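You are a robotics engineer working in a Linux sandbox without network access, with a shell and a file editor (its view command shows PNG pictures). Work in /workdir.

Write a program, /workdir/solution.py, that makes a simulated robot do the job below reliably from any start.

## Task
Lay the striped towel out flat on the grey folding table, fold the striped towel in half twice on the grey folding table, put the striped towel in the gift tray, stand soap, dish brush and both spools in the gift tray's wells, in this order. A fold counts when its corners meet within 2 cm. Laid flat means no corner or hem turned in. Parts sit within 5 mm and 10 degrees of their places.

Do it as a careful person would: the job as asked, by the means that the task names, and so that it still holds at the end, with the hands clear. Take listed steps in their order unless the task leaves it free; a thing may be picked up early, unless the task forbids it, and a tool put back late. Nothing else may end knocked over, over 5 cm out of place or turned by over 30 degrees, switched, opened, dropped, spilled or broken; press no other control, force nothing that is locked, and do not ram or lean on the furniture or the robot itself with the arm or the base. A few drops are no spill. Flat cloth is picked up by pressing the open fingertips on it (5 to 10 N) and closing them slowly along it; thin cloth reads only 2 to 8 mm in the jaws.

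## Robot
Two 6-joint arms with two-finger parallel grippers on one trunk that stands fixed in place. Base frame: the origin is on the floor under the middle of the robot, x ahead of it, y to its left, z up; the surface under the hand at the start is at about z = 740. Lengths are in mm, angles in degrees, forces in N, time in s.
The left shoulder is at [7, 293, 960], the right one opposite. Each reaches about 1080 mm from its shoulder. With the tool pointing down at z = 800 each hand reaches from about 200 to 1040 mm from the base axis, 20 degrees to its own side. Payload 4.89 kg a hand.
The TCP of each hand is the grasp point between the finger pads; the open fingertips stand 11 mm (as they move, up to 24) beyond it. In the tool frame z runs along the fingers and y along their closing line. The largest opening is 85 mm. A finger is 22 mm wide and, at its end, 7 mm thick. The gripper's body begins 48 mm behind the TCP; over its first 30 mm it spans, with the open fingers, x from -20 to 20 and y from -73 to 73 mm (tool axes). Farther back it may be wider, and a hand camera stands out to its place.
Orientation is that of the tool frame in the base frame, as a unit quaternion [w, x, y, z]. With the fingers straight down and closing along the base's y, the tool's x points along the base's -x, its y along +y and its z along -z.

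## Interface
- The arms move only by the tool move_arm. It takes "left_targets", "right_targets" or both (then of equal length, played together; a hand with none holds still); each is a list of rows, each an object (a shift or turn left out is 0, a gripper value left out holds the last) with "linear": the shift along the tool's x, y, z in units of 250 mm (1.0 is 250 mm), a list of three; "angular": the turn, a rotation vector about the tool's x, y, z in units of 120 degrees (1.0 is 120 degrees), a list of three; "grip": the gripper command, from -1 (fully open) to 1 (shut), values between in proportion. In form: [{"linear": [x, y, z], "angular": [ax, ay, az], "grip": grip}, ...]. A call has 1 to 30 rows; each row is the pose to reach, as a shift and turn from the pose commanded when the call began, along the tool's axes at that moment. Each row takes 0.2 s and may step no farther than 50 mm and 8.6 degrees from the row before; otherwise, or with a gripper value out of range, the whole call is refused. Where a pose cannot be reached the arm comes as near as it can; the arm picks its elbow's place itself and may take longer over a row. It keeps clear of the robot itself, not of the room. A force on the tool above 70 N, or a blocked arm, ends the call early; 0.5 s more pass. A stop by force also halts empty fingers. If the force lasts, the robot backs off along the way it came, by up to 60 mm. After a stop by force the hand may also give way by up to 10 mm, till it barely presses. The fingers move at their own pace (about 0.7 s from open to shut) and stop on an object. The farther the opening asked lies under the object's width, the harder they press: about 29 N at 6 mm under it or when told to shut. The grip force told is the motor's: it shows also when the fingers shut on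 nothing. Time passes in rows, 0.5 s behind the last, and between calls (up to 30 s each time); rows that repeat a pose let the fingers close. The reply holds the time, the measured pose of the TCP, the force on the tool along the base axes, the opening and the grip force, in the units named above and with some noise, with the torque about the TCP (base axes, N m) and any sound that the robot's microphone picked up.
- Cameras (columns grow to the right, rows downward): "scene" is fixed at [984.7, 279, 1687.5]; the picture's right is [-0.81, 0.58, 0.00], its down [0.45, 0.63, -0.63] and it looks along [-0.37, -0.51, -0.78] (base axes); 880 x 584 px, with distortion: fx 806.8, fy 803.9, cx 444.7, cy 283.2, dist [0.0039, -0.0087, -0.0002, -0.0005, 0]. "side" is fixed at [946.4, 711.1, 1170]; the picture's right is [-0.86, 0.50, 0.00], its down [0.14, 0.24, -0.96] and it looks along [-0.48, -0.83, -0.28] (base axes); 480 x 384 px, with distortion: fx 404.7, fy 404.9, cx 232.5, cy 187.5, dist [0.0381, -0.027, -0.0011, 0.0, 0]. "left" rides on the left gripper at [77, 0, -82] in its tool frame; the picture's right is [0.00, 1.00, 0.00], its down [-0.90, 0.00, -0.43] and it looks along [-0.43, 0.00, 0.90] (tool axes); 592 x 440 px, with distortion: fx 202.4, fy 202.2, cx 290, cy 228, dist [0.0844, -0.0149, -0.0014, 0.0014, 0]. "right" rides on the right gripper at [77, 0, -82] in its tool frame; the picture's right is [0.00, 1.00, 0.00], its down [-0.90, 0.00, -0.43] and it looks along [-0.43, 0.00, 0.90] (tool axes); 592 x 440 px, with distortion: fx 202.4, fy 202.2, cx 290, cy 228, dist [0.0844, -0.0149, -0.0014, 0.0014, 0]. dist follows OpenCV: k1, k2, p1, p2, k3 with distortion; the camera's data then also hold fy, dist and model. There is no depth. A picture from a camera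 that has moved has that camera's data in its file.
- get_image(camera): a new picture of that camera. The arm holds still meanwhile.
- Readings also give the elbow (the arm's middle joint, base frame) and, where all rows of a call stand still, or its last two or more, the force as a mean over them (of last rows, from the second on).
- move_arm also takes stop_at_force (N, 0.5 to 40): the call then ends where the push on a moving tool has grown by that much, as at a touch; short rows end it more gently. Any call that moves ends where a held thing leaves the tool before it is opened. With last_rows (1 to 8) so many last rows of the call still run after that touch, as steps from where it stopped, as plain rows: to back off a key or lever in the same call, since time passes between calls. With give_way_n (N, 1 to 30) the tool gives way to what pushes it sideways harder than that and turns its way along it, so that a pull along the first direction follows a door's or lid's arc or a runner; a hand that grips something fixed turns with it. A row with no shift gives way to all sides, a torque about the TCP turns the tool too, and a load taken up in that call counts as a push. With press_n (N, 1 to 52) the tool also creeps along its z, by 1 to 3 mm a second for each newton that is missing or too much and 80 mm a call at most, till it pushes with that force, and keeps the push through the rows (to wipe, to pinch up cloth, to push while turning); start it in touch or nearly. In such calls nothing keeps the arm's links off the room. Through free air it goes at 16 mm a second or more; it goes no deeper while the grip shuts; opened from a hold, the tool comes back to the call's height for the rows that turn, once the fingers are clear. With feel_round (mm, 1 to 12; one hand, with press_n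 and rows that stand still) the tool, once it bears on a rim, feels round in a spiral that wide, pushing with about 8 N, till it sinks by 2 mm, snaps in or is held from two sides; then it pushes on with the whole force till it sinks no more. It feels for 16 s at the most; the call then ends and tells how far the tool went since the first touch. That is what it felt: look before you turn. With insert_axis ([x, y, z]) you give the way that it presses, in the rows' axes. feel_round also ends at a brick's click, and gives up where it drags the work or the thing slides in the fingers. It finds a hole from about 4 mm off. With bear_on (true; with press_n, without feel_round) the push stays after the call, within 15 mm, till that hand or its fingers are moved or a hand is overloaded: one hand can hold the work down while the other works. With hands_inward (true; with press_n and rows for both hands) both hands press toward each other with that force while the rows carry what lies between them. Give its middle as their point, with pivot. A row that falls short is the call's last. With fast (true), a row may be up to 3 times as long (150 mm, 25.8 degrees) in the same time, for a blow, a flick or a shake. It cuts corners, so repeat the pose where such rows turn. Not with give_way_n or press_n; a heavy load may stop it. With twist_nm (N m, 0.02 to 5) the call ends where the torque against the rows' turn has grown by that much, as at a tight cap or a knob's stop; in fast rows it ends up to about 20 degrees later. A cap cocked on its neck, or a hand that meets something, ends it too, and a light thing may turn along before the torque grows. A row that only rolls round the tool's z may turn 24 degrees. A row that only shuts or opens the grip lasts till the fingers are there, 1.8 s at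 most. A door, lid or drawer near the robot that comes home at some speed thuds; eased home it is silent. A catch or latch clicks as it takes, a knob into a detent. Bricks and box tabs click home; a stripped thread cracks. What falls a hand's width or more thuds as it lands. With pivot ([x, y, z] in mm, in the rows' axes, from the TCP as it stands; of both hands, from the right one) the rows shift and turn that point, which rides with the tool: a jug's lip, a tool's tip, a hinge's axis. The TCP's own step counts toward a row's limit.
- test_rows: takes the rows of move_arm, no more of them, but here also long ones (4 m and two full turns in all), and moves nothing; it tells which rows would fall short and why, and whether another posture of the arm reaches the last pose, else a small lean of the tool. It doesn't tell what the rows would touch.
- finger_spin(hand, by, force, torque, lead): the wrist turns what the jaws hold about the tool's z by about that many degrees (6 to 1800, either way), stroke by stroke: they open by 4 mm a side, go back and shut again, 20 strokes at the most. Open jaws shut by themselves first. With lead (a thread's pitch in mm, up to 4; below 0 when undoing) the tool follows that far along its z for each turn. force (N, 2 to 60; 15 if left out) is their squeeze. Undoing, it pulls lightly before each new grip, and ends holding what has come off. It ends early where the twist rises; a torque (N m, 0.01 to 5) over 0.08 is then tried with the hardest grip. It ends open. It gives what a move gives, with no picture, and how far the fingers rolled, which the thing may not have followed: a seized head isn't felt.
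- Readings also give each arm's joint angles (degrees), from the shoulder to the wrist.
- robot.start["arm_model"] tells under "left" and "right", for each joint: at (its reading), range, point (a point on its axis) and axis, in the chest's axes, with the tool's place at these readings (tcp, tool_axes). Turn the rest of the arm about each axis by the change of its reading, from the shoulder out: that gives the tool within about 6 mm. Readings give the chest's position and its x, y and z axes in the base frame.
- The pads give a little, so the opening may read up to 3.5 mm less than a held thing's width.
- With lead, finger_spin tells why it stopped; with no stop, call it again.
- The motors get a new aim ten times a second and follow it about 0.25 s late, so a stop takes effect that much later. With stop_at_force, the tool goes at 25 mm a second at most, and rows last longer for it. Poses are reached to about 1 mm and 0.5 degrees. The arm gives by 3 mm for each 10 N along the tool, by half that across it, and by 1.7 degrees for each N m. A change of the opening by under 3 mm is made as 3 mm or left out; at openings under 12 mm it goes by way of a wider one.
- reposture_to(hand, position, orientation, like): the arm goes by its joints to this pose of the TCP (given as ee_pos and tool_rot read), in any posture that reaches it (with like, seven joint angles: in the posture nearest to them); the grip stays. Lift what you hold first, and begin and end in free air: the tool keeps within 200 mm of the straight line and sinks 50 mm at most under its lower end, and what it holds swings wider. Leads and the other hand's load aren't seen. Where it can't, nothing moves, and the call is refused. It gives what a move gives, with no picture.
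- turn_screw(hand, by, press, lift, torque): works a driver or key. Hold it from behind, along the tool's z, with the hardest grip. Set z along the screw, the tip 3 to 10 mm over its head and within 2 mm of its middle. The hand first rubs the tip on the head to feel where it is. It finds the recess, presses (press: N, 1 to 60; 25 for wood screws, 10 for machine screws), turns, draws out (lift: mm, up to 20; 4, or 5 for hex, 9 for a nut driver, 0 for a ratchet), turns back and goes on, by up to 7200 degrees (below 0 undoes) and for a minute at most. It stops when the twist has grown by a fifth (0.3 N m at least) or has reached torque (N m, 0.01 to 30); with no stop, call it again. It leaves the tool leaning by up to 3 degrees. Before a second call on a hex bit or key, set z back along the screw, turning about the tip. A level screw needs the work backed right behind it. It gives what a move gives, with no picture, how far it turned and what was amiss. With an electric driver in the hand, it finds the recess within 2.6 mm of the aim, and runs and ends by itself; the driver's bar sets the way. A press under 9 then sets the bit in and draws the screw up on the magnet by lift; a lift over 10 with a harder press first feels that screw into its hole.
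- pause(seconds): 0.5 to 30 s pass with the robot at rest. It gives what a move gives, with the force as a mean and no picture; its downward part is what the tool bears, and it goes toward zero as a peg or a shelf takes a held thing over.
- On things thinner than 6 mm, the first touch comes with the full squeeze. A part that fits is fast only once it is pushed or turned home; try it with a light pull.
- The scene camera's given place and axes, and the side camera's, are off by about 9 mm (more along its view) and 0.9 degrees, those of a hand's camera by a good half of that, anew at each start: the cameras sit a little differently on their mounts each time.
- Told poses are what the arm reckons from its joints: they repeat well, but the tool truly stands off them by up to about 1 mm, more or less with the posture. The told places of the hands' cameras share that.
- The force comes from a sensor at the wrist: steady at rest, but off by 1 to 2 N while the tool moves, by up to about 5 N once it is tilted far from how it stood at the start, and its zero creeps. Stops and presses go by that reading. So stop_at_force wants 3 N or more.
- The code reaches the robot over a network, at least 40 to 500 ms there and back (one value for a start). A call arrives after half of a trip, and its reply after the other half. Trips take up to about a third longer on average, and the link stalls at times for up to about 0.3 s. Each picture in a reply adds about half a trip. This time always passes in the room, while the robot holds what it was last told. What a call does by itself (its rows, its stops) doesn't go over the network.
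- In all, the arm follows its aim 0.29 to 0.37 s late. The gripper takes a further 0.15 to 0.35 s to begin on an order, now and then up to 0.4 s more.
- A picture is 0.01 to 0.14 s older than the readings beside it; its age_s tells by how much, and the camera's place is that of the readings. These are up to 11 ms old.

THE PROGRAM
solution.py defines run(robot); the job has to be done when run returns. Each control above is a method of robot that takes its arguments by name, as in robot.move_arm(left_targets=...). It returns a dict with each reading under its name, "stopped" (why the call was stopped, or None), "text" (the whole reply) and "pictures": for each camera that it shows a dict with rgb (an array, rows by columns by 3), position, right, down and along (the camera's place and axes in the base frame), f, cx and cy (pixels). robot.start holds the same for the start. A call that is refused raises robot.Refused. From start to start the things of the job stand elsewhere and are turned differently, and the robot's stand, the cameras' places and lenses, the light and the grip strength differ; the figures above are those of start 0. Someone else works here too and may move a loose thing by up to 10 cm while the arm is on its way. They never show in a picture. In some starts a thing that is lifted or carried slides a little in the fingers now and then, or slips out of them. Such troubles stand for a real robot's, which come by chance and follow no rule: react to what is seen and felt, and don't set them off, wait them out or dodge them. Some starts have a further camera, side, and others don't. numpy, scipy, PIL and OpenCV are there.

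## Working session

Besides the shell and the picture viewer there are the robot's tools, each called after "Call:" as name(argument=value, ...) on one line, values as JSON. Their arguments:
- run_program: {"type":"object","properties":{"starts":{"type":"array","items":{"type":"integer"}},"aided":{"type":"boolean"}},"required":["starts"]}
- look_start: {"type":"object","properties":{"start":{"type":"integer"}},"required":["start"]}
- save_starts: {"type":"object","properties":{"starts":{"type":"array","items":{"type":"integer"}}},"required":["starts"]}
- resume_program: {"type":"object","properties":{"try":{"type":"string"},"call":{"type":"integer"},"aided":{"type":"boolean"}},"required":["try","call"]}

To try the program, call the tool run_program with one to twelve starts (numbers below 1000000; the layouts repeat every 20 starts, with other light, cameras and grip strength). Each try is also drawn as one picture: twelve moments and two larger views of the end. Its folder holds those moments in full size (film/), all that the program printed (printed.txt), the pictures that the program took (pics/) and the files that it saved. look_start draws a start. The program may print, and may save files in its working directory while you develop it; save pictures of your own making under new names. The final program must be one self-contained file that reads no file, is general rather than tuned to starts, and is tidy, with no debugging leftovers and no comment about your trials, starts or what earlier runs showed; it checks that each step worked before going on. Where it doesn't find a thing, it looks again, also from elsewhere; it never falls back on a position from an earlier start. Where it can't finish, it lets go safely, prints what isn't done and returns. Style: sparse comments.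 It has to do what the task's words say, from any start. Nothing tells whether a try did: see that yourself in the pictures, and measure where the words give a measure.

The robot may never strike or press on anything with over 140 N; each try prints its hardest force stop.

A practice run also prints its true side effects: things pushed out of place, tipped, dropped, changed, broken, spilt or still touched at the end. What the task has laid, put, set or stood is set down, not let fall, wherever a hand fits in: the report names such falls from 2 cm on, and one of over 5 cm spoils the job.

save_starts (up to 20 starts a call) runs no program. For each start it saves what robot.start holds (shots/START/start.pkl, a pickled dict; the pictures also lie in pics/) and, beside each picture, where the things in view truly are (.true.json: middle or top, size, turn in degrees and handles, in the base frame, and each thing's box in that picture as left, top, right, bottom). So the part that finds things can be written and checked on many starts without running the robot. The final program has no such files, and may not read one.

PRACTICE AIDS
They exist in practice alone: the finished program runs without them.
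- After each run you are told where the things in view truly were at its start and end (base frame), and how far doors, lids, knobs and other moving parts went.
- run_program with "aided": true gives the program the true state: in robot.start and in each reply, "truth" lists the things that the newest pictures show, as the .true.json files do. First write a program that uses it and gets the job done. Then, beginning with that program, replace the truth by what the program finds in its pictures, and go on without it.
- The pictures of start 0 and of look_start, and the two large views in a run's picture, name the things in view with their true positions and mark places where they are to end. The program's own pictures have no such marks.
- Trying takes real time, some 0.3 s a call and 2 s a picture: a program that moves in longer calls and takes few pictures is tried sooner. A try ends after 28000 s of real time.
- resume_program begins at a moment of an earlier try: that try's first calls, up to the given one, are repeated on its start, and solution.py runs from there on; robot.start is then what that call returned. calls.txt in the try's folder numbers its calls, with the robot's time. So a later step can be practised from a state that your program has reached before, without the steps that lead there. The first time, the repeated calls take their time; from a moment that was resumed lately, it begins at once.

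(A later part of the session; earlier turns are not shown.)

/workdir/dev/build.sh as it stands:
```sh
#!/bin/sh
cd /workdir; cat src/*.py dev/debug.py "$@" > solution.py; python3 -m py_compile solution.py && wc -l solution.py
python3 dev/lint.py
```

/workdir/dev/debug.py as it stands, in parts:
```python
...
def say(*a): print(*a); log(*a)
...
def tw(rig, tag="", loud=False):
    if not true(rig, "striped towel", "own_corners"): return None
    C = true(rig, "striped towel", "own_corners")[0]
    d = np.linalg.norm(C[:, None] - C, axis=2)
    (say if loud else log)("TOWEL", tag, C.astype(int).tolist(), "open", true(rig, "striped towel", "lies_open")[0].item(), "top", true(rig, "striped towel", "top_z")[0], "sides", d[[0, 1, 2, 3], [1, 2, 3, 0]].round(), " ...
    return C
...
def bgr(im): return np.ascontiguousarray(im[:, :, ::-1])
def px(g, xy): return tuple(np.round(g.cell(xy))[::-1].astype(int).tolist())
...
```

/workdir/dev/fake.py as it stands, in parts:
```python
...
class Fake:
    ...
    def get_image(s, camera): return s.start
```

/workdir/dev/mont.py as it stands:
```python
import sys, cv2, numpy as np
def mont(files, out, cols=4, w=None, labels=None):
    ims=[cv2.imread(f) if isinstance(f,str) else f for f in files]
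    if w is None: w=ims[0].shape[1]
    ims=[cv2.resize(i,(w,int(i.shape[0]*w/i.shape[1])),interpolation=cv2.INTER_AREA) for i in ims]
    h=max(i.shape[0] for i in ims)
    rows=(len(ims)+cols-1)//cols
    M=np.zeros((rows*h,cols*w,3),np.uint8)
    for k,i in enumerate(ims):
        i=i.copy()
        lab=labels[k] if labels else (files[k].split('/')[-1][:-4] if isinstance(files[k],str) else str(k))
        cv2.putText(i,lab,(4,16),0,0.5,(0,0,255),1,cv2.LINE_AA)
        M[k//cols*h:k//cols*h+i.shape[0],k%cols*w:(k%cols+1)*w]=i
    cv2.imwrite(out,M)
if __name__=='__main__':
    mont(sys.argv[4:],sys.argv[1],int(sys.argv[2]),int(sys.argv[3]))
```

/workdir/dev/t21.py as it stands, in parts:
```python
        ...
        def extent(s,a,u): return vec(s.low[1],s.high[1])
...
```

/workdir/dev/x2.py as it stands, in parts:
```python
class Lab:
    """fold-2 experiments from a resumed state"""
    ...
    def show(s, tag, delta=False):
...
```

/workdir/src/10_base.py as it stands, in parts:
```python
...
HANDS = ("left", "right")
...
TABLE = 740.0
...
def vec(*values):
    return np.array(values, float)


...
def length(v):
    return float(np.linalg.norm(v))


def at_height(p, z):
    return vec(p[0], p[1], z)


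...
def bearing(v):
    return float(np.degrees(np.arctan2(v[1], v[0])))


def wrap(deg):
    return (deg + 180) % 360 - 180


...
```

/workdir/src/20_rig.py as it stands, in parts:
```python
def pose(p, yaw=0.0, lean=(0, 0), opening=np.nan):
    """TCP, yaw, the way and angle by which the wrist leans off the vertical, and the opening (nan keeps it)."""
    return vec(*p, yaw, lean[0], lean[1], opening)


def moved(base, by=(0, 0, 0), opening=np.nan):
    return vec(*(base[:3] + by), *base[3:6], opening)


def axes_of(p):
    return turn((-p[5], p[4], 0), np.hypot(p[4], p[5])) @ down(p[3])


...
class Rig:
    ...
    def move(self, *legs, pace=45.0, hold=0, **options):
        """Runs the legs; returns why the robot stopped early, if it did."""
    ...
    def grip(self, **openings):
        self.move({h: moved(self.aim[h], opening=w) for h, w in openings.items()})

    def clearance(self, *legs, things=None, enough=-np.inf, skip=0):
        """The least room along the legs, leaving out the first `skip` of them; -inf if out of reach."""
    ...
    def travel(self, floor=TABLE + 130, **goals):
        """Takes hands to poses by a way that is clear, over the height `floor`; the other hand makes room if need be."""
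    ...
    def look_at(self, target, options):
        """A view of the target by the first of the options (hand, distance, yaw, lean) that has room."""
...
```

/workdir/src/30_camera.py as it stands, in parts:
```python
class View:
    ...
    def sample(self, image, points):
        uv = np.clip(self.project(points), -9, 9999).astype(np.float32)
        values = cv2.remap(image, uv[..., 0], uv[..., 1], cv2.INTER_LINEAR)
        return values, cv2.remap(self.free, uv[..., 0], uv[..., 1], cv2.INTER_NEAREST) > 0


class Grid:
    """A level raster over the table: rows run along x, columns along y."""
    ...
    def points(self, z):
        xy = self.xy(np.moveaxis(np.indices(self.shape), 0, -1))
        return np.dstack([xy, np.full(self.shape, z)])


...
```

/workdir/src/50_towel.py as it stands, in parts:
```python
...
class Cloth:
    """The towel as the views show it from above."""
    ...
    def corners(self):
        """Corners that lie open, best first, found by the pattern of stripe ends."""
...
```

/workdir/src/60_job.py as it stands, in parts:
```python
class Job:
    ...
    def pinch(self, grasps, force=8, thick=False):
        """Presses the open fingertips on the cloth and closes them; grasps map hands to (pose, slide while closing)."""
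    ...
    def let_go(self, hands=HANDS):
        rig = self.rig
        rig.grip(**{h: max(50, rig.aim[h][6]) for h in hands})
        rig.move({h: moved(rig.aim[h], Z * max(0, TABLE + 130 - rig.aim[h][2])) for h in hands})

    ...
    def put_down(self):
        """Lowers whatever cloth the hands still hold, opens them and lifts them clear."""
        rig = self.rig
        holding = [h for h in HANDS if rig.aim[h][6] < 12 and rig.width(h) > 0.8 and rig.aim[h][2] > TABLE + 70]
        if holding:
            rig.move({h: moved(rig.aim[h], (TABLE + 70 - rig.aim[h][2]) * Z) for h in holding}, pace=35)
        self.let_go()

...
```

```bash
cd /workdir; cat dev/debug.py dev/x2.py; cat dev/e18.py; cat dev/lib.py; ls runs | tail -30; head -c 2500 shots/3/pics/000_scene.true.json
```

```text
# ---- dev only
import time, os, pickle, json
np.set_printoptions(suppress=True, precision=1, linewidth=200)
_logf = open("log.txt", "a", buffering=1)
def log(*a): print(*a, file=_logf)
def say(*a): print(*a); log(*a)
_move = Rig.move
def _logged(s, *legs, **kw):
    t = time.time(); r = _move(s, *legs, **kw)
    hs = [h for h in HANDS if any(h in l for l in legs)]
    log("  [%.1f|%.1fs]" % (s.state["clock"], time.time() - t), kw, r, *["%s p%s y%.0f l%s f%s w%.1f" % (h[0], s.at(h), s.aim[h][3], s.aim[h][4:6].round(), s.force(h), s.width(h)) for h in hs])
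    if r == "fell short": log("SHORT", s.state["text"][:100], s.state["text"].split("chest axes")[1][60:500])
    return r
Rig.move = _logged
_look = Rig.look
VIEWS = []
def _looked(s, hand):
    v = _look(s, hand); VIEWS.append(None)
    v.index = len(VIEWS) - 1
    log("  look", hand, v.index, "w%.0f" % s.width(hand))
    with open("view%03d.pkl" % v.index, "wb") as f:
        p = dict(v.picture); p["rgb"] = cv2.imencode(".png", np.ascontiguousarray(p["rgb"]), [cv2.IMWRITE_PNG_COMPRESSION, 1])[1]
        pickle.dump((p, hand, {h: m.copy() for h, m in s.mounts.items()}, s.width(hand), s.state.get("truth"), s.state["clock"]), f)
    return v
Rig.look = _looked
def true(rig, name, key):
    t = rig.state.get("truth") or []
    return [np.array(o[key]) for o in t if o["name"] == name and key in o]
def tw(rig, tag="", loud=False):
    if not true(rig, "striped towel", "own_corners"): return None
    C = true(rig, "striped towel", "own_corners")[0]
    d = np.linalg.norm(C[:, None] - C, axis=2)
    (say if loud else log)("TOWEL", tag, C.astype(int).tolist(), "open", true(rig, "striped towel", "lies_open")[0].item(), "top", true(rig, "striped towel", "top_z")[0], "sides", d[[0, 1, 2, 3], [1, 2, 3, 0]].round(), "diag", d[[0, 1], [2, 3]].round())
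    return C
def layout():
    return int(os.getcwd().split("start")[-1]) % 20
def known(name, key):
    return [np.array(t[key]) for t in json.load(open(f"/workdir/shots/{layout()}/pics/000_scene.true.json"))["things"] if t["name"] == name and key in t]
def variant(n):
    k = 0
    while True:
        try:
            os.close(os.open("/workdir/dev/var/%d" % k, os.O_CREAT | os.O_EXCL)); say("VARIANT", k % n); return k % n
        except FileExistsError: k += 1
def bgr(im): return np.ascontiguousarray(im[:, :, ::-1])
def px(g, xy): return tuple(np.round(g.cell(xy))[::-1].astype(int).tolist())
NOTES = [0]
NAMES = {'soap': 'round soap', 'dish brush': 'dish brush', 'spool': 'yarn spool'}
def round_(x): return round(float(x), 2)
def _note(s, tag, cloth=None, corners=None, part=None, kind=None, foot=None):
    if getattr(s, "parts_mode", False):
        if foot is not None: part = Part(kind, foot + kind.height / 2 * Z)
        extra = ""
        if part is not None:
            T = [o for o in s.rig.state.get("truth") or [] if o["name"] == NAMES[part.kind.name]]
            if T: o = min(T, key=lambda o: length(o["centre"] - part.middle)); extra = "true-est %s tilt %s" % (o["centre"] - part.middle, o.get("tilt"))
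        return log("NOTE %.0f" % s.rig.state["clock"], tag, extra)
    C = tw(s.rig, "%.0fs " % s.rig.state["clock"] + tag)
    if C is None: log("NOTE", s.rig.state["clock"], tag)
    if cloth is not None:
        log("   corners", [(c.xy.round().tolist(), c.hem, round(c.score, 2)) for c in (corners or [])[:6]])
        im = drawcloth(cloth.views, cloth, C, corners, 0.8)
        g = cloth.grid; m = (cloth.points.min(0) + cloth.points.max(0)) / 2
        i, j = np.clip(g.cell(m).astype(int) - (130, 180), 0, np.maximum(np.array(g.shape) - (260, 360), 0))
        im = im[i:i + 260, j:j + 360].copy(); cv2.putText(im, tag, (4, 250), 0, 0.5, (0, 0, 0), 1, cv2.LINE_AA)
        cv2.imwrite("note%03d.png" % NOTES[0], im); NOTES[0] += 1
Job.note = _note
def drawcloth(v,c,C=None,corners=None,minscore=0.6):
    g=c.grid; vs=v if isinstance(v,list) else [v]
    im=np.zeros((*g.shape,3),np.uint8); best=np.zeros(g.shape); P=g.points(742)
    for v in vs:
        t,s=v.sample(v.rgb,P); near=s/np.linalg.norm(P-v.pose()[0],axis=2); im[near>best]=t[near>best]; best=np.maximum(best,near)
    im=bgr(im)
    cs,_=cv2.findContours(np.uint8(c.mask),cv2.RETR_LIST,cv2.CHAIN_APPROX_NONE); cv2.drawContours(im,cs,-1,(0,255,0),1)
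    if C is not None:
        for k,p in enumerate(C): cv2.circle(im,px(g,p),4,(0,0,255),1); cv2.putText(im,str(k),tuple(np.add(px(g,p),(5,-3)).tolist()),0,0.35,(0,0,255))
    for k in corners or []:
        if k.score>minscore:
            col=(255,0,255) if k.hem else (0,140,255)
            cv2.line(im,px(g,k.xy),px(g,k.at(34,0)),col,2); cv2.line(im,px(g,k.xy),px(g,k.at(0,54)),col,1)
            cv2.putText(im,'%.0f'%(k.score*100),px(g,k.at(-22,-22)),0,0.45,(0,0,0),1,cv2.LINE_AA)
    return im
def mism(rig, tag):
    C = tw(rig, tag)
    if C is not None: say("%.0f" % rig.state["clock"], tag, "01", (C[0] - C[1])[:2], "32", (C[3] - C[2])[:2], "03", (C[0] - C[3])[:2], "12", (C[1] - C[2])[:2], "top", true(rig, "striped towel", "top_z")[0])
    return C
def resumed(robot, run):
    job = Job(robot); rig = job.rig
    place, mounts, rig.wall, job.edge, job.middle, _ = pickle.load(open(f"/workdir/runs/{run}_start{os.getcwd().split('start')[-1]}/job.pkl", "rb"))
    job.tray = Tray(*place); rig.back = job.edge + 690; rig.mounts.update(mounts)
    return job, rig
def quad(rig, tag):
    C = tw(rig, tag); say(tag, (C - np.r_[C[:, :2].mean(0), C[:, 2].min()]).round().astype(int).tolist().__repr__().replace(" ", ""), "max %.0f" % np.linalg.norm(C[:, None] - C, axis=2).max(), "top %.0f" % true(rig, "striped towel", "top_z")[0], "w", *[round(rig.width(h), 1) for h in HANDS])
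    return C
def moved_all(leg, by): return {h: moved(p, by) for h, p in leg.items()}
Job.test_error = lambda s: 0
def packlog(job, pack, tag, reach):
    C = tw(job.rig, tag); U = np.c_[C[:, :2] @ pack.along - pack.high[0], C[:, :2] @ pack.across - pack.high[1], C[:, 2] - 740]
    say(tag, "size", pack.high - pack.low, "ang %.0f" % bearing(pack.along), "true", U.round().astype(int).tolist().__repr__().replace(" ", ""),
        "hem", *["%.1f/%.2f" % (pack.hem(u, reach)[0] - pack.high[1], pack.hem(u, reach)[1]) for u in (pack.high[0] - 22, pack.low[0] + 25)], "max %.0f" % np.linalg.norm(C[:, None] - C, axis=2).max())
class Lab:
    """fold-2 experiments from a resumed state"""
    pics = False
    def __init__(s, robot, run="044"):
        s.job, s.rig = resumed(robot, run); s.t0 = time.time()
        s.rig.move({"left": moved(s.rig.aim["left"])})
        C = tw(s.rig); c = true(s.rig, "striped towel", "corners")[0][:, :2].mean(0)
        s.pack = s.job.see_pack(c, TABLE + 5); s.label()
    def label(s):
        C = tw(s.rig, "F1"); top = (0, 3) if C[[0, 3], 2].sum() > C[[1, 2], 2].sum() else (1, 2); low = (1, 2) if top == (0, 3) else (0, 3)
        near = lambda p: sorted(p, key=lambda i: C[i, 0])
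        s.order = [near(top)[0], near(low)[0], near(low)[1], near(top)[1]]  # OB IB IT OT
        s.last = C[s.order]
    def show(s, tag, delta=False):
        C = tw(s.rig, tag)[s.order]
        D = C - s.last if delta else C - np.r_[C[:, :2].mean(0), C[:, 2].min()]
        d = C[:, None] - C
        say("%-9s" % tag, D.round().astype(int).tolist().__repr__().replace(" ", ""), "" if delta else "xy %.0f 3d %.0f" % (np.linalg.norm(d[..., :2], axis=2).max(), np.linalg.norm(d, axis=2).max()),
            "top %.0f" % (true(s.rig, "striped towel", "top_z")[0] - 740), "w", *[round(s.rig.width(h), 1) for h in HANDS])
        s.last = C
        if s.pics and not delta or tag == "pinched" and s.pics: cv2.imwrite("x_%s.png" % tag, bgr(s.rig.look("left").rgb))
        return C
    def fold2(s, opening=66, force=12, to=0, stages=1, inset=22, far=170, bias=3, slant=0, lean=40, drag=55, splay=0):
        job, rig, pack = s.job, s.rig, s.pack
        places = [pack.at(u, pack.extent(1, u).mean() + bias + k * slant / 2) for u, k in ((pack.high[0] - inset, 1), (pack.high[0] - far, -1))]
        half, toward, centre = WIDE / 2 + 7, -X[:2], vec(max(job.middle[0], 600), job.middle[1])
        hold = {h: pose(at_height(p, TABLE + 40), wrap(2 * bearing(pack.along)) / 2, opening=opening) for h, p in zip(HANDS, places)}
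        best = None
        for turns in product((0, -180, 180), repeat=2):
            H = {h: p + pose(0 * Z, t, (0, 0), 0) for (h, p), t in zip(hold.items(), turns)}
            path = job.lay_path(H, centre + (half / 2 - 7) * toward, toward, half - opening / 2 + 5, drag, lean)
            H, *path = [{h: p + pose(0 * Z, 0, (0, SIDE[h] * splay), 0) for h, p in leg.items()} for leg in (H, *path)]
            path.append({h: moved(p, -45 * axes_of(p)[:, 2]) for h, p in path[-1].items()})
            room = rig.clearance(H, *path, skip=1, enough=3)
            room = min(room, 12) + 5 * (abs(wrap(H['left'][3] + 90)) < 20)
            if best is None or room > best[0] + 3: best = room, H, path
        room, hold, path = best
        say("room %.0f" % room)
        rig.travel(**{h: moved(p, 50 * Z, opening) for h, p in hold.items()})
        if stages > 1:
            job.pinch({h: (p, (0, 0)) for h, p in hold.items()}, force, True)
            rig.move({h: moved(rig.aim[h], 3 * Z, 80) for h in HANDS})
        job.pinch({h: (p, (0, 0)) for h, p in hold.items()}, force, True); s.show("pinched", True)
        rig.move(*path[:2], pace=25, hold=6); s.show("hanging")
        if lean > 45:
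            rig.move(*path[2:-3], {h: p + pose(0 * Z, 0, 0.9 * (40 - lean) * toward, 0) for h, p in path[-3].items()}, {h: p + pose(0 * Z, 0, (40 - lean) * toward, 0) for h, p in path[-2].items()}, pace=22); s.show("laid40")
        rig.move(*(path[-2:-1] if lean > 45 else path[2:-1]), pace=22); s.show("laid")
        rig.grip(left=24, right=24); rig.move(path[-1], pace=15); job.put_down(); s.show("F2")
    def rub(s, hand, xy, shift, force, opening=0, yaw=0, tag=""):
        rig = s.rig
        p = pose(at_height(xy, TABLE + tip_reach(opening) + 12), yaw, opening=opening)
        rig.must({hand: moved(p, 40 * Z, opening)}, {hand: p}, pace=30)
        rig.move({hand: p}, hold=int(6 + 22 / force), press_n=force)
        z = rig.at(hand)[2] - tip_reach(opening) - TABLE
        rig.move({hand: moved(rig.aim[hand], at_height(shift, 0))}, pace=4, hold=2, press_n=force)
        f = rig.force(hand)
        rig.move({hand: moved(rig.aim[hand], 40 * Z)})
        s.show("rub %s %s %.1fN z%.1f f%s" % (tag, shift, force, z, f), True)
def dart(job, ring, opening, inset=12, force=8):
    rig = job.rig
    a, b = sorted(ring, key=lambda p: p[1])[:2]; d = unit(b - a); inward = unit(ring.mean(0) - (a + b) / 2)
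    p = pose(at_height((a + b) / 2 + inset * inward, TABLE + 40), wrap(2 * (bearing(d) - 90 - 90)) / 2 + 90, opening=opening)
    C = tw(rig); rig.travel(right=moved(p, 40 * Z, opening))
    job.pinch({"right": (p, (0, 0))}, force); D = tw(rig); w = rig.width("right")
    rig.move({"right": moved(rig.aim["right"], 3 * Z)}); rig.grip(right=24); rig.move({"right": moved(rig.aim["right"], 70 * Z)}); E = tw(rig)
    i = np.argsort(C[:, 1])[:2]; i = i[np.argsort(C[i, 0])]
    say("dart w%.1f" % w, (D - C)[i].round().tolist(), "after", (E - C)[i].round().tolist(), "top", true(rig, "striped towel", "top_z")[0] - 740)
def f1show(rig, flat):
    C = tw(rig, "F1"); top = (0, 3) if flat[0, 1] > flat[1, 1] else (1, 2); low = (1, 2) if top == (0, 3) else (0, 3)
    t, l = (sorted(p, key=lambda i: flat[i, 0]) for p in (top, low))
    say("F1 du", (C[t, 1] - C[l, 1]).round(), "top longer", ((C[t, 0] - C[l, 0]) * (-1, 1)).round(), "z", (C[t, 2] - 741).round(), (C[l, 2] - 741).round(), "top", true(rig, "striped towel", "top_z")[0] - 740)
    return [t[0], l[0], l[1], t[1]]
def zig(s, w=60, force=10, margin=12, press=5, inset=22, far=170, arc=48, short=0, hover=0):
    job, rig, pack = s.job, s.rig, s.pack
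    C0 = s.last.copy(); hem = min(C0[2:, :2] @ pack.across)
    places = [pack.at(pack.high[0] - k, hem - margin - w / 2) for k in (inset, far)]
    yaw = wrap(2 * bearing(pack.along)) / 2
    hold = {h: pose(at_height(p, TABLE + 40), (yaw % 180) - 180 * (h == "left"), opening=w) for h, p in zip(HANDS, places)}
    offset = (C0[2:, :2].mean(0) - places[0]) @ np.c_[pack.across, pack.along]
    free = WIDE - margin - w
    path = job.lay_path(hold, vec(690 - free, job.middle[1]), -X[:2], free + 5, 55, 0)
    path[-1] = moved_all(path[-1], 12 * Z)
    log("room", rig.clearance(hold, *path, skip=1), hold)
    rig.travel(**{h: moved(p, 50 * Z, w) for h, p in hold.items()})
    job.pinch({h: (p, (0, 0)) for h, p in hold.items()}, force, True); s.show("pinched", True)
    rig.move(*path[:2], pace=25, hold=4); s.show("hanging")
    rig.move(*path[2:], pace=22); s.show("laid")
    rig.move(moved_all({h: rig.aim[h] for h in HANDS}, vec(45, 0, arc - 22)), pace=12); C = s.show("mid")
    if s.pics: cv2.imwrite("x_mid_r.png", bgr(rig.look("right").rgb))
    goal = C[:2, :2].mean(0) - offset - (w / 2 + short, 0)
    by = goal - rig.aim["left"][:2]
    end = {h: pose(at_height(rig.aim[h][:2] + by, TABLE + 25 + 8), rig.aim[h][3]) for h in HANDS}
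    rig.move(moved_all(end, vec(-22, 0, arc - 14)), moved_all(end, vec(-6, 0, 14)), end, pace=10); s.show("down")
    if press: rig.move({h: moved(rig.aim[h]) for h in HANDS}, hold=5, press_n=press)
    rig.move(*({h: moved(rig.aim[h], vec(k / 2, 0, tip_reach(k) - tip_reach(0) + hover), k) for h in HANDS} for k in np.linspace(16, w, 5)), **({"press_n": press} if press else {})); s.show("opened")
    rig.move({h: moved(rig.aim[h], 90 * Z) for h in HANDS}); s.show("F2")
Lab.zig = zig
def side(s, name="x_side.png"):
    c = s.last[:, :2].mean(0)
    v = s.rig.look_at(vec(c[0] - 60, c[1], 745), [("left", d, -90, (0, k)) for d in (125, 140) for k in (35, 25, 10)])
    if v: cv2.imwrite(name, bgr(v.rgb))
Lab.side = side
def grab(s, opening=65, force=10, inset=22, far=170, bias=-0.5):
    job, rig, pack = s.job, s.rig, s.pack
    places = [pack.at(u, pack.extent(1, u).mean() + bias) for u in (pack.high[0] - inset, pack.high[0] - far)]
    yaw = wrap(2 * bearing(pack.along)) / 2
    s.hold = {h: pose(at_height(p, TABLE + 40), (yaw % 180) - 180 * (h == "left"), opening=opening) for h, p in zip(HANDS, places)}
    rig.travel(**{h: moved(p, 50 * Z, opening) for h, p in s.hold.items()})
    job.pinch({h: (p, (0, 0)) for h, p in s.hold.items()}, force, True); s.show("pinched", True)
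def relay(s, first, last=40, sign=-1, drag=55, side=0, hang=False, pace=22, spread=0):
    """lift and lay again; leans are toward the way of the drag"""
    job, rig = s.job, s.rig; y = job.middle[1]; half = (s.hold["left"][1] - s.hold["right"][1]) / 2 + spread
    end = 600 + sign * 62 - (30 if sign > 0 else 0)
    def at(back, height, lean, dy=0):
        tip = vec(end - sign * back, y + dy, TABLE + height); axis = vec(sign * np.sin(np.radians(lean)), 0, np.cos(np.radians(lean)))
        return {h: pose(tip + 25 * axis + SIDE[h] * half * Y, -90 * SIDE[h], (sign * lean, 0)) for h in HANDS}
    L = 108; now = rig.aim["left"]
    up = {h: pose(at_height(rig.aim[h][:2] + (np.sign(s.last[:, 0].mean() - now[0]) * 70 if now[2] < 800 and abs(now[3+1]) > 5 else 0, 0), TABLE + L + 50), rig.aim[h][3]) for h in HANDS}
    rig.move(up, at(L + drag + 20, L + 25, first, -side), pace=25, hold=5)
    if hang: s.show("hang %d" % first)
    rig.move(at(L + drag - 55, L - 20, first, -side * 0.6), at(20, 30, last), at(0, 14, last), pace=pace); s.show("lay %d %d %d s%d" % (sign, first, last, side))
def release(s):
    rig = s.rig
    rig.grip(left=24, right=24); rig.move({h: moved(rig.aim[h], -45 * axes_of(rig.aim[h])[:, 2]) for h in HANDS}, pace=15); s.job.put_down(); s.show("F2")
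Lab.grab, Lab.relay, Lab.release = grab, relay, release
def run(robot):
    lab = Lab(robot)
    lab.grab()
    lab.relay(0, hang=True); lab.relay(55, 55, hang=True); lab.relay(-35, 30); lab.relay(0, 40, 1); lab.relay(30, 40, side=60); lab.relay(30, 40, drag=150); lab.relay(0, hang=True)
    lab.release(); say("real %.0f" % (time.time() - lab.t0))
import json, glob, sys, time, os, pickle
for _f in sorted(glob.glob('/workdir/src/*.py')): exec(compile(open(_f).read(), _f, 'exec'))
np.set_printoptions(suppress=True, precision=1, linewidth=200)
sys.path.insert(0, '/workdir/dev')
from mont import mont
def loadpic(path):
    c = json.load(open(path[:-4] + ".json"))
    c["rgb"] = cv2.imread(path)[:, :, ::-1].copy()
    return c
def loadview(path, mounts, opening=85.0):
    return View(loadpic(path), 'left' if 'left' in os.path.basename(path) else 'right', mounts, opening)
import functools
@functools.cache
def truth(n):
    return json.load(open(f'/workdir/shots/{n%20}/pics/000_scene.true.json'))['things']
def thing(n, name, key):
    return [np.array(t[key]) for t in truth(n) if t['name'] == name and key in t]
def runview(run, i, mounts=None):
    p, hand, m, w, tr, clock = pickle.load(open(f'/workdir/runs/{run}/view{i:03d}.pkl', 'rb'))
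    p['rgb'] = cv2.imdecode(p['rgb'], 1)
    v = View(p, hand, m if mounts is None else mounts, w); v.truth = tr; v.clock = clock; v.index = i
    return v
def runviews(run, mounts=None):
    return [runview(run, i, mounts) for i in range(len(glob.glob(f'/workdir/runs/{run}/view*.pkl')))]
def bgr(im): return np.ascontiguousarray(im[:, :, ::-1])
def px(g, xy): return tuple(np.round(g.cell(xy))[::-1].astype(int).tolist())
def drawcloth(v,c,C=None,corners=None,minscore=0.6):
    g=c.grid; vs=v if isinstance(v,list) else [v]
    im=np.zeros((*g.shape,3),np.uint8); best=np.zeros(g.shape); P=g.points(742)
    for v in vs:
        t,s=v.sample(v.rgb,P); near=s/np.linalg.norm(P-v.pose()[0],axis=2); im[near>best]=t[near>best]; best=np.maximum(best,near)
    im=bgr(im)
    cs,_=cv2.findContours(np.uint8(c.mask),cv2.RETR_LIST,cv2.CHAIN_APPROX_NONE); cv2.drawContours(im,cs,-1,(0,255,0),1)
    if C is not None:
        for k,p in enumerate(C): cv2.circle(im,px(g,p),4,(0,0,255),1); cv2.putText(im,str(k),tuple(np.add(px(g,p),(5,-3)).tolist()),0,0.35,(0,0,255))
    for k in corners or []:
        if k.score>minscore:
            col=(255,0,255) if k.hem else (0,140,255)
            cv2.line(im,px(g,k.xy),px(g,k.at(34,0)),col,2); cv2.line(im,px(g,k.xy),px(g,k.at(0,54)),col,1)
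            cv2.putText(im,'%.0f'%(k.score*100),px(g,k.at(-22,-22)),0,0.45,(0,0,0),1,cv2.LINE_AA)
    return im
044_start51
044_start55
044_start57
044_start59
044_start63
044_start70
044_start72
044_start73
045_start51
046_start51
047_start51
048_start51
049_start51
050_start51
051_start60
051_start61
051_start62
051_start64
051_start65
051_start66
051_start67
051_start68
051_start69
051_start71
051_start74
051_start75
052_start51
053_start51
054_start51
055_start51
{"time_s": 0.0, "things": [{"name": "striped towel", "centre": [665.0, 2.0, 764.0], "corners": [[582.0, -105.0, 763.0], [687.0, -114.0, 750.0], [742.0, 35.0, 771.0], [622.0, 120.0, 741.0]], "top_z": 820.0, "own_corners": [[622.0, 120.0, 741.0], [712.0, 42.0, 741.0], [582.0, -105.0, 763.0], [713.0, 42.0, 743.0]], "lies_open": 0.25, "box": [362, 334, 512, 467]}, {"name": "grey folding table", "top": [788.0, 103.0, 740.0], "size": [1370.0, 700.0], "yaw": -90.0}, {"name": "gift tray", "top": [608.0, -262.0, 745.0], "size": [234.0, 168.0], "yaw": -90.0}, {"name": "round soap", "centre": [809.0, -458.0, 757.0], "size": [53.0, 53.0, 34.0], "yaw": 72.0, "tilt": 0, "foot_top_z": [740.0, 774.0], "box": [152, 277, 189, 312]}, {"name": "dish brush", "centre": [586.0, -489.0, 771.0], "size": [44.0, 44.0, 63.0], "yaw": -163.0, "tilt": 0, "foot_top_z": [740.0, 803.0], "box": [260, 201, 288, 240]}, {"name": "yarn spool", "centre": [507.0, -483.0, 765.0], "size": [32.0, 32.0, 50.0], "yaw": -162.0, "tilt": 0, "foot_top_z": [740.0, 790.0], "box": [300, 188, 321, 220]}, {"name": "yarn spool", "centre": [728.0, -487.0, 765.0], "size": [32.0, 32.0, 50.0], "yaw": -148.0, "tilt": 0, "foot_top_z": [740.0, 790.0], "box": [191, 242, 216, 276]}, {"name": "gift tray", "centre": [642.0, -262.0, 752.0], "size": [250.0, 252.0, 24.0], "yaw":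 -90.0, "tilt": 0, "foot_top_z": [740.0, 764.0], "box": [216, 230, 437, 399]}]}
```

```bash
cd /workdir; cat >> dev/x2.py <<'EOF'
SNAPS = []
def snap(s, tag, cam="scene", half=150):
    p = s.rig.robot.get_image(camera=cam)["pictures"][cam]
    c = at_height(s.focus, 770) - p["position"]; d = [c @ p[k] for k in ("right", "down", "along")]
    u, v, r = p["cx"] + p["f"] * d[0] / d[2], p["cy"] + p["f"] * d[1] / d[2], p["f"] * half / d[2]
    k = 190 / r / 1.25
    im = cv2.warpAffine(bgr(np.asarray(p["rgb"])), np.array([[k, 0, 190 - k * u], [0, k, 150 - k * v]]), (380, 300), flags=cv2.INTER_CUBIC)
    keep(im, tag)
def keep(im, tag):
    cv2.putText(im, tag, (4, 14), 0, 0.5, (0, 0, 255), 1, cv2.LINE_AA); SNAPS.append(im)
    L = SNAPS + [0 * im] * (-len(SNAPS) % 4)
    cv2.imwrite("snaps.png", np.vstack([np.hstack(L[i:i + 4]) for i in range(0, len(L), 4)]))
def top(s, tag, dist=240, hand="left"):
    v = s.rig.look_at(at_height(s.focus, 745), [(hand, dist, 0, (0, 0))])
    g = Grid(s.focus, vec(149.5, 189.5), 1.0); im = bgr(v.sample(v.rgb, g.points(747))[0])
    for k, p in enumerate(tw(s.rig)[s.order]): cv2.circle(im, px(g, p), 3, (0, 0, 255), 1); cv2.putText(im, str(k), tuple(np.add(px(g, p), (5, -3)).tolist()), 0, 0.35, (0, 0, 255))
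    keep(im, tag); return v
Lab.snap, Lab.top = snap, top
def tipped(tip, yaw, lean, opening=np.nan):
    p = pose(tip, yaw, lean, opening)
    return moved(p, -24.5 * axes_of(p)[:, 2], opening)
EOF
cat > dev/e19.py <<'EOF'
def run(robot):
    lab = Lab(robot); job, rig, pack = lab.job, lab.rig, lab.pack
    C = lab.last.copy(); lab.focus = pack.middle; say(C, pack.low, pack.high, bearing(pack.along))
    lab.top("F1")
    w = 32; yaw = wrap(2 * bearing(pack.along)) / 2
    uT, vT = C[0, :2] @ pack.along, C[0, :2] @ pack.across
    us = {"left": uT - 11, "right": pack.low[0] + 14}
    vs = {"left": vT, "right": pack.extent(1, us["right"])[0]}
    far = {"left": C[2:, :2].mean(0) @ pack.across, "right": pack.extent(1, us["right"])[1]}
    yaws = {h: (yaw % 180) - 180 * (h == "left") for h in HANDS}
    hold = {h: pose(at_height(pack.at(us[h], vs[h] + 3 + w / 2), TABLE + 40), yaws[h], opening=w) for h in HANDS}
    def at(k, z, lean):
        return {h: tipped(at_height(pack.at(us[h], (1 - k) * (vs[h] + 3 + w / 2) + k * (far[h] - 27)), TABLE + z), yaws[h], lean * pack.across) for h in HANDS}
    path = [at(0.1, 35, 0), at(0.3, 75, 5), at(0.5, 85, 20), at(0.75, 60, 42), at(1, 24, 55)]
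    say("room", rig.clearance(hold, *path, skip=1))
    rig.travel(**{h: moved(p, 50 * Z, w) for h, p in hold.items()})
    job.pinch({h: (p, (0, 0)) for h, p in hold.items()}, 6, True); lab.show("pinched", True)
    rig.move(*path[:2], pace=15); lab.show("up", True); lab.snap("up")
    rig.move(*path[2:4], pace=15); lab.show("over", True); lab.snap("over")
    rig.move(path[4], pace=15); lab.show("laid"); lab.snap("laid")
    rig.grip(left=24, right=24); lab.show("open")
    rig.move({h: moved(rig.aim[h], -50 * axes_of(rig.aim[h])[:, 2]) for h in HANDS}, pace=10); lab.show("off")
    job.put_down(); rig.travel(**rig.HOME); lab.snap("done"); lab.top("done")
    say(tw(rig)[lab.order], "real %.0f" % (time.time() - lab.t0))
EOF
sh dev/build.sh dev/x2.py dev/e19.py
```

```text
1644 solution.py
UNDEFINED s in top
UNDEFINED tag in top
UNDEFINED dist in top
UNDEFINED hand in top
UNDEFINED v in top
UNDEFINED g in top
UNDEFINED im in top
UNDEFINED p in top
ATTR? self second 1172
```

Call:
resume_program(try="044_start51", call=98, aided=true)

```text
start 51: the program ran to its end; ended at 230 s after 23 calls; force stops 0; side effects: none; picture: runs/056_start51/film.png
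truly, at the start (base frame, mm): striped towel middle [518.0, 6.0, 762.0], its own corners [[488.0, 132.0, 741.0], [568.0, 45.0, 741.0], [446.0, -28.0, 750.0], [547.0, 80.0, 774.0]], 25% lying open; grey folding table top [688.0, 103.0, 740.0], turned -90.0 degrees; gift tray top [508.0, -262.0, 745.0], turned -90.0 degrees; round soap middle [736.0, -474.0, 757.0], turned -164.0 degrees; dish brush middle [517.0, -532.0, 771.0], turned -169.0 degrees; yarn spool middle [383.0, -456.0, 765.0], turned 178.0 degrees; yarn spool middle [502.0, -453.0, 765.0], turned -135.0 degrees; gift tray middle [542.0, -262.0, 752.0], turned -90.0 degrees
truly, at the end (base frame, mm): striped towel middle [605.0, 134.0, 746.0], its own corners [[681.0, 221.0, 755.0], [488.0, 167.0, 744.0], [688.0, 233.0, 741.0], [682.0, 234.0, 749.0]], 31% lying open; grey folding table top [688.0, 103.0, 740.0], turned -90.0 degrees; gift tray top [508.0, -262.0, 745.0], turned -90.0 degrees; round soap middle [736.0, -474.0, 757.0], turned -164.0 degrees; dish brush middle [517.0, -532.0, 771.0], turned -169.0 degrees; yarn spool middle [383.0, -456.0, 765.0], turned 178.0 degrees; yarn spool middle [502.0, -453.0, 765.0], turned -135.0 degrees; gift tray middle [542.0, -262.0, 752.0], turned -90.0 degrees
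[[426. 232. 748.]
 [431. 232. 743.]
 [697. 228. 741.]
 [692. 229. 749.]] [ 37.  427.5] [232.  693.5] 90.0
room -inf
pinched   [[19,0,-5],[15,-2,-2],[-9,5,0],[-11,5,-1]]  top 15 w 2.5 1.9
up        [[66,0,72],[-21,-23,3],[0,0,0],[1,0,0]]  top 85 w 2.5 1.9
over      [[101,0,-13],[35,-48,0],[0,0,0],[0,0,0]]  top 70 w 2.5 1.9
laid      [[13,17,46],[-138,-53,3],[65,17,0],[59,18,7]] xy 215 3d 215 top 57 w 2.5 1.9
open      [[46,7,14],[-147,-47,3],[53,19,0],[47,20,8]] xy 211 3d 211 top 39 w 24.5 23.9
off       [[46,7,14],[-147,-47,3],[53,19,0],[47,20,8]] xy 211 3d 211 top 39 w 24.5 23.9
[[681. 221. 755.]
 [488. 167. 744.]
 [688. 233. 741.]
 [682. 234. 749.]] real 91
```

View /workdir/runs/056_start51/snaps.png

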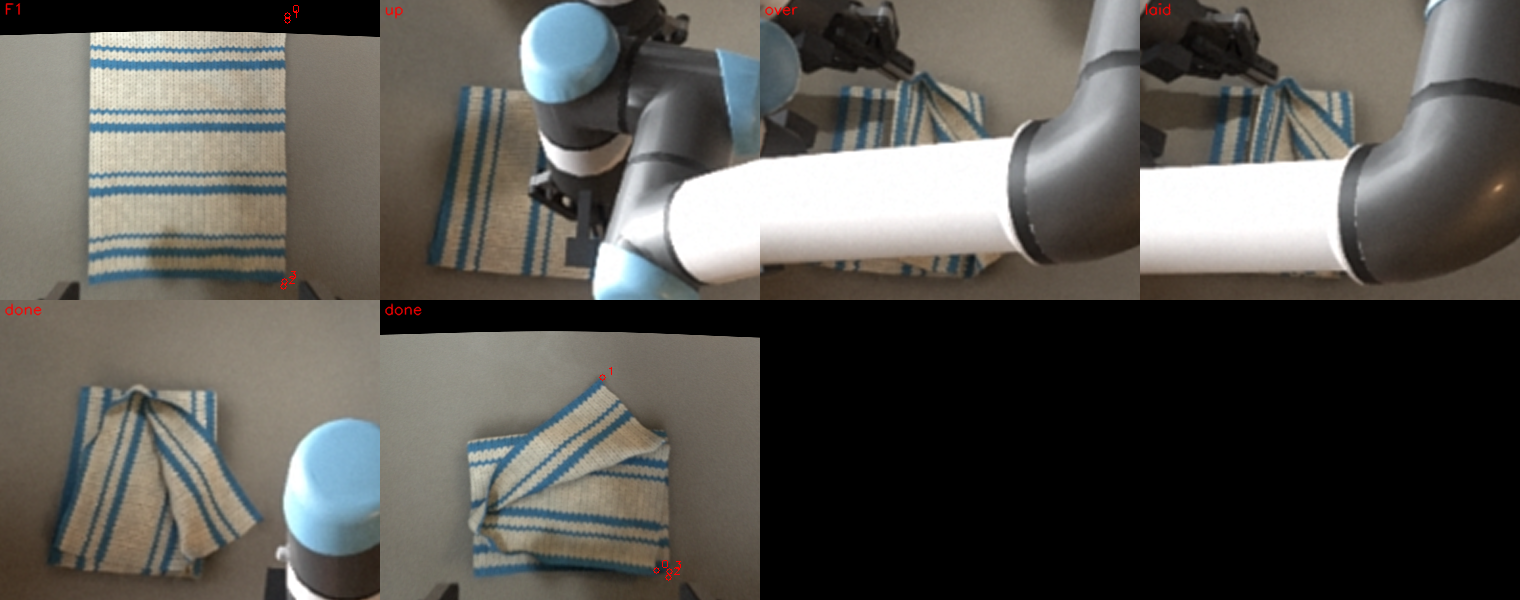

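```bash
cd /workdir; cut -c1-220 runs/056_start51/log.txt | grep -v TOWEL | tail -22
```

```text
laid      [[13,17,46],[-138,-53,3],[65,17,0],[59,18,7]] xy 215 3d 215 top 57 w 2.5 1.9
  [219.2|4.8s] {} None l p[652.4 221.1 802.3] y-90 l[47. -0.] f[-0.1  0.1  0.9] w24.5 r p[646.8  50.1 804.6] y90 l[46.  0.] f[-3.1  1.6  1.5] w23.9
open      [[46,7,14],[-147,-47,3],[53,19,0],[47,20,8]] xy 211 3d 211 top 39 w 24.5 23.9
  [220.3|0.9s] {'pace': 10} fell short l p[659.9 221.7 808.8] y-90 l[47. -0.] f[ 0.3 -0.1  0.6] w24.5 r p[647.7  49.  807.3] y90 l[46. -0.] f[-3.2  1.3  1.2] w23.9
SHORT clock: 220.3
left_ee_pos: [659.9, 221.7, 808.8]
left_tool_rot: [-0.282, 0.649, 0.648, -0.282]
left_f 
off       [[46,7,14],[-147,-47,3],[53,19,0],[47,20,8]] xy 211 3d 211 top 39 w 24.5 23.9
  [221.9|0.9s] {} None l p[659.9 221.7 808.9] y-90 l[47. -0.] f[0.2 0.  0.6] w50.5 r p[647.6  49.  807.3] y90 l[46. -0.] f[-2.9  1.2  1.3] w49.9
  [223.1|0.8s] {} fell short l p[659.9 221.2 870.2] y-90 l[47. -0.] f[-0.2  0.3  0.5] w50.5 r p[645.9  47.9 838.4] y90 l[46. -0.] f[-3.4  1.1  1.1] w49.9
SHORT clock: 223.1
left_ee_pos: [659.9, 221.2, 870.2]
left_tool_rot: [-0.281, 0.649, 0.648, -0.282]
left_f 
  [227.4|3.4s] {} None l p[ 401.2  419.8 1020.9] y0 l[0. 0.] f[-0.2 -0.5  0.1] w50.5 r p[ 400.2 -330.  1019.2] y0 l[0. 0.] f[-0.2  0.  -0.5] w49.9
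  [230.2|2.3s] {} None l p[601.6 134.7 902.3] y0 l[0. 0.] f[-0.1  0.1 -0.4] w85.2
  look left 2 w85
[[681. 221. 755.]
 [488. 167. 744.]
 [688. 233. 741.]
 [682. 234. 749.]] real 91
```

```bash
cd /workdir; sed -i 's/^def top(s, tag/def topview(s, tag/; s/Lab.snap, Lab.top = snap, top/Lab.snap, Lab.top = snap, topview/; s/dist=240, hand="left"/dist=280, hand="left"/' dev/x2.py; cat > dev/e19.py <<'EOF'
def step1(lab, w=32, force=6, lean=50, short=27, zend=24):
    job, rig, pack = lab.job, lab.rig, lab.pack
    C = lab.last.copy(); yaw = wrap(2 * bearing(pack.along)) / 2
    uT, vT = C[3, :2] @ pack.along, C[3, :2] @ pack.across
    us = {"left": uT - 11, "right": pack.low[0] + 14}
    vs = {"left": vT, "right": pack.extent(1, us["right"])[1]}
    to = {"left": C[:2, :2].mean(0) @ pack.across, "right": pack.extent(1, us["right"])[0]}
    yaws = {h: (yaw % 180) - 180 * (h == "left") for h in HANDS}
    hold = {h: pose(at_height(pack.at(us[h], vs[h] - 3 - w / 2), TABLE + 40), yaws[h], opening=w) for h in HANDS}
    def at(k, z, lean):
        return {h: tipped(at_height(pack.at(us[h], (1 - k) * (vs[h] - 3 - w / 2) + k * (to[h] + short)), TABLE + z), yaws[h], -lean * pack.across) for h in HANDS}
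    path = [at(0.1, 35, 0), at(0.3, 75, 5), at(0.5, 85, 20), at(0.75, 60, 0.75 * lean), at(1, zend, lean)]
    say("room", rig.clearance(hold, *path, skip=1))
    rig.travel(**{h: moved(p, 50 * Z, w) for h, p in hold.items()})
    job.pinch({h: (p, (0, 0)) for h, p in hold.items()}, force, True); lab.show("pinched", True)
    rig.move(*path, pace=15); lab.show("laid"); lab.snap("laid")
    rig.grip(left=24, right=24)
    rig.move({h: moved(rig.aim[h], -30 * axes_of(rig.aim[h])[:, 2] + 15 * Z) for h in HANDS}, pace=10); lab.show("off")
    job.put_down(); rig.travel(**rig.HOME); lab.snap("done")
def step2(lab, w=32, force=6, lean=50, short=27, zend=28):
    job, rig = lab.job, lab.rig
    v = lab.top("flap"); C = tw(rig)[lab.order]
    cloth = Cloth([v], C[2, :2], 110, step=1); cs = cloth.corners()
    c = min(cs, key=lambda c: length(c.xy - C[2, :2])); say("corner", c.xy, C[2], bearing(c.along), bearing(c.inward), c.score)
    target = C[[0, 1, 3], :2].mean(0); pack = lab.pack
    y0 = wrap(bearing(c.inward) + 90); y1 = wrap(2 * bearing(pack.along)) / 2 % 180 - 180
    p0 = c.at(11, 3 + w / 2); p1 = target - 11 * pack.along + short * pack.across
    hold = {"left": pose(at_height(p0, TABLE + 40), y0, opening=w)}
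    def at(k, z, l): return {"left": tipped(at_height((1 - k) * p0 + k * p1, TABLE + z), (1 - k) * y0 + k * y1, -l * pack.across)}
    path = [at(0.1, 35, 0), at(0.3, 65, 5), at(0.5, 75, 20), at(0.75, 58, 0.75 * lean), at(1, zend, lean)]
    say("room", rig.clearance(hold, *path, skip=1), y0, y1)
    rig.travel(left=moved(hold["left"], 50 * Z, w))
    job.pinch({"left": (hold["left"], (0, 0))}, force); lab.show("pinched", True)
    rig.move(*path, pace=15); lab.show("laid"); lab.snap("laid")
    rig.grip(left=24)
    rig.move({"left": moved(rig.aim["left"], -30 * axes_of(rig.aim["left"])[:, 2] + 15 * Z)}, pace=10); lab.show("off")
    job.let_go(["left"]); rig.travel(**rig.HOME); lab.snap("done"); lab.top("done")
def run(robot):
    lab = Lab(robot); lab.focus = lab.pack.middle
    step1(lab); step2(lab)
    say(tw(lab.rig)[lab.order], "real %.0f" % (time.time() - lab.t0))
EOF
sh dev/build.sh dev/x2.py dev/e19.py
```

```text
1661 solution.py
ATTR? self second 1172
```

Call:
resume_program(try="044_start51", call=98, aided=true)

```text
start 51: the program crashed; ended at 218 s after 14 calls; force stops 0; side effects: none; picture: runs/057_start51/film.png
truly, at the start (base frame, mm): striped towel middle [518.0, 6.0, 762.0], its own corners [[488.0, 132.0, 741.0], [568.0, 45.0, 741.0], [446.0, -28.0, 750.0], [547.0, 80.0, 774.0]], 25% lying open; grey folding table top [688.0, 103.0, 740.0], turned -90.0 degrees; gift tray top [508.0, -262.0, 745.0], turned -90.0 degrees; round soap middle [736.0, -474.0, 757.0], turned -164.0 degrees; dish brush middle [517.0, -532.0, 771.0], turned -169.0 degrees; yarn spool middle [383.0, -456.0, 765.0], turned 178.0 degrees; yarn spool middle [502.0, -453.0, 765.0], turned -135.0 degrees; gift tray middle [542.0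, -262.0, 752.0], turned -90.0 degrees
truly, at the end (base frame, mm): striped towel middle [496.0, 136.0, 746.0], its own corners [[437.0, 236.0, 746.0], [441.0, 235.0, 743.0], [561.0, 168.0, 754.0], [426.0, 230.0, 756.0]], 26% lying open; grey folding table top [688.0, 103.0, 740.0], turned -90.0 degrees; gift tray top [508.0, -262.0, 745.0], turned -90.0 degrees; round soap middle [736.0, -474.0, 757.0], turned -164.0 degrees; dish brush middle [517.0, -532.0, 771.0], turned -169.0 degrees; yarn spool middle [383.0, -456.0, 765.0], turned 178.0 degrees; yarn spool middle [502.0, -453.0, 765.0], turned -135.0 degrees; gift tray middle [542.0, -262.0, 752.0], turned -90.0 degrees; folded baby jumper middle [524.0, 651.0, 777.0], turned -89.0 degrees; folded baby jumper middle [524.0, 655.0, 802.0], turned -90.0 degrees
room 22.998940831780033
pinched   [[13,5,0],[10,3,-1],[-2,-1,0],[-9,-5,-8]]  top 15 w 2.5 5.9
laid      [[-39,20,5],[-35,19,0],[87,-49,11],[-14,10,25]] xy 144 3d 144 top 33 w 1.9 5.3
off       [[-29,19,3],[-25,18,0],[95,-49,11],[-40,13,13]] xy 149 3d 149 top 31 w 23.9 24.5
Traceback (most recent call last):
  File "solution.py", line 1660, in run
    step1(lab); step2(lab)
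    ~~~~~^^^^^
  File "solution.py", line 1639, in step1
    job.put_down(); rig.travel(**rig.HOME); lab.snap("done")
                    ~~~~~~~~~~^^^^^^^^^^^^
  File "solution.py", line 255, in travel
    return self.must(*legs)
           ~~~~~~~~~^^^^^^^
  File "solution.py", line 210, in must
    raise Trouble(f"a move ended early ({stopped})")
<run_path>.Trouble: a move ended early (fell short)
```

View /workdir/runs/057_start51/snaps.png

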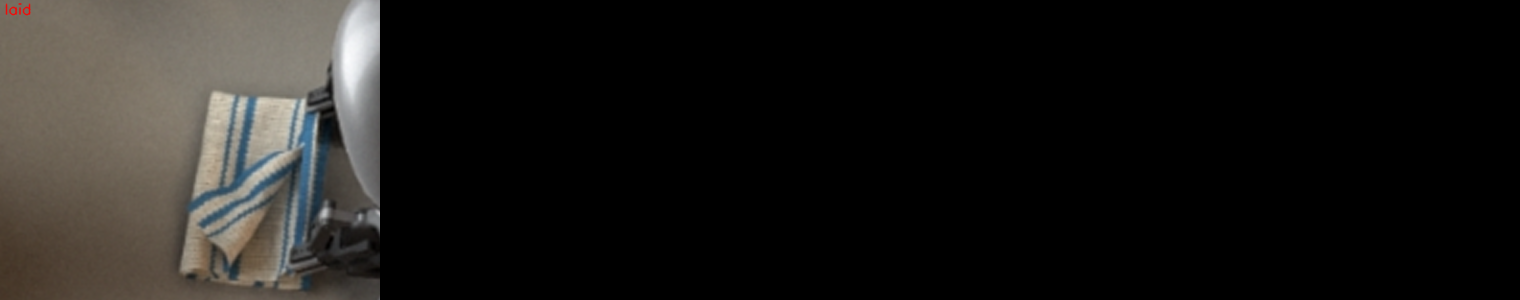

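```bash
cd /workdir; cut -c1-200 runs/057_start51/log.txt | grep -v TOWEL | tail -22; ls runs/057_start51/film | tail -4
```

```text
  [192.1|0.8s] {} None l p[ 400.   419.  1022.7] y0 l[ 0. -0.] f[-0.2 -0.4 -0.1] w50.5
  [193.1|0.6s] {} None r p[594.9 132.6 949.5] y0 l[0. 0.] f[ 0.3 -0.4 -0.2] w85.2
  look right 0 w85
room 22.998940831780033
  [197.3|2.8s] {} None l p[672.6 217.3 830.4] y-90 l[0. 0.] f[ 0.2 -0.3  0.1] w32.5 r p[675.3  52.2 830.3] y90 l[0. 0.] f[ 0.2 -0.6 -0.4] w31.6
  [198.5|0.7s] {'pace': 30} None l p[672.6 218.3 779.5] y-90 l[0. 0.] f[0.  0.1 0.3] w32.5 r p[675.4  50.7 779.9] y90 l[0. 0.] f[ 0.2 -0.3 -0.1] w31.6
  [200.9|5.0s] {'hold': 7, 'press_n': 6} None l p[673.3 218.4 765.5] y-90 l[-0.  0.] f[-1.   0.   6.7] w32.9 r p[676.1  50.6 765.7] y90 l[-0.  0.] f[-1.1 -1.5  7.3] w31.9
  [204.7|16.5s] {'press_n': 6} None l p[673.9 217.6 766.2] y-90 l[-1.  0.] f[-1.  -0.2  6.5] w2.5 r p[675.6  51.4 766.8] y90 l[-1.  0.] f[-0.5  0.4  5.8] w5.9
pinched   [[13,5,0],[10,3,-1],[-2,-1,0],[-9,-5,-8]]  top 15 w 2.5 5.9
  [210.0|38.2s] {'pace': 15} None l p[435.8 218.5 780.8] y-90 l[-50.   0.] f[ 0.3 -1.5 -0.3] w1.9 r p[435.5  50.5 779.9] y90 l[-50.   0.] f[ 5.3  0.4 -0.3] w5.3
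laid      [[-39,20,5],[-35,19,0],[87,-49,11],[-14,10,25]] xy 144 3d 144 top 33 w 1.9 5.3
  [211.9|8.1s] {} None l p[437.4 217.5 779.4] y-90 l[-50.   0.] f[ 0.2  0.  -0.4] w24.5 r p[435.2  50.5 779.8] y90 l[-50.   0.] f[ 4.5 -0.9 -1.4] w24.5
  [213.8|5.4s] {'pace': 10} None l p[413.5 218.2 814.2] y-90 l[-50.   0.] f[ 0.2 -0.5 -0.7] w23.9 r p[411.6  51.8 813.5] y90 l[-50.   0.] f[ 3.9 -0.6 -1.5] w24.5
off       [[-29,19,3],[-25,18,0],[95,-49,11],[-40,13,13]] xy 149 3d 149 top 31 w 23.9 24.5
  [215.4|1.6s] {} None l p[413.5 218.2 814.1] y-90 l[-50.   0.] f[ 0.  -0.3 -0.4] w49.9 r p[412.   50.6 814.8] y90 l[-50.   0.] f[ 4.  -0.5 -1.2] w50.5
  [216.7|1.4s] {} None l p[413.7 217.9 869.7] y-90 l[-50.   0.] f[ 0.  -0.2 -1.1] w50.5 r p[411.7  50.9 868.9] y90 l[-50.   0.] f[ 4.4 -0.1 -1.9] w50.5
  [217.9|1.0s] {} fell short l p[412.8 242.  887.3] y-80 l[-44.   0.] f[ 0.1 -0.6 -0.7] w49.9 r p[409.9  -3.2 891.6] y77 l[-43.   0.] f[ 3.8 -0.8 -1.2] w50.5
SHORT clock: 217.9
left_ee_pos: [412.8, 242.0, 887.3]
left_tool_rot: [0.291, 0.593, 0.711, 0.241]
left_for 
08_210s.png
09_210s.png
10_218s.png
11_218s.png
```

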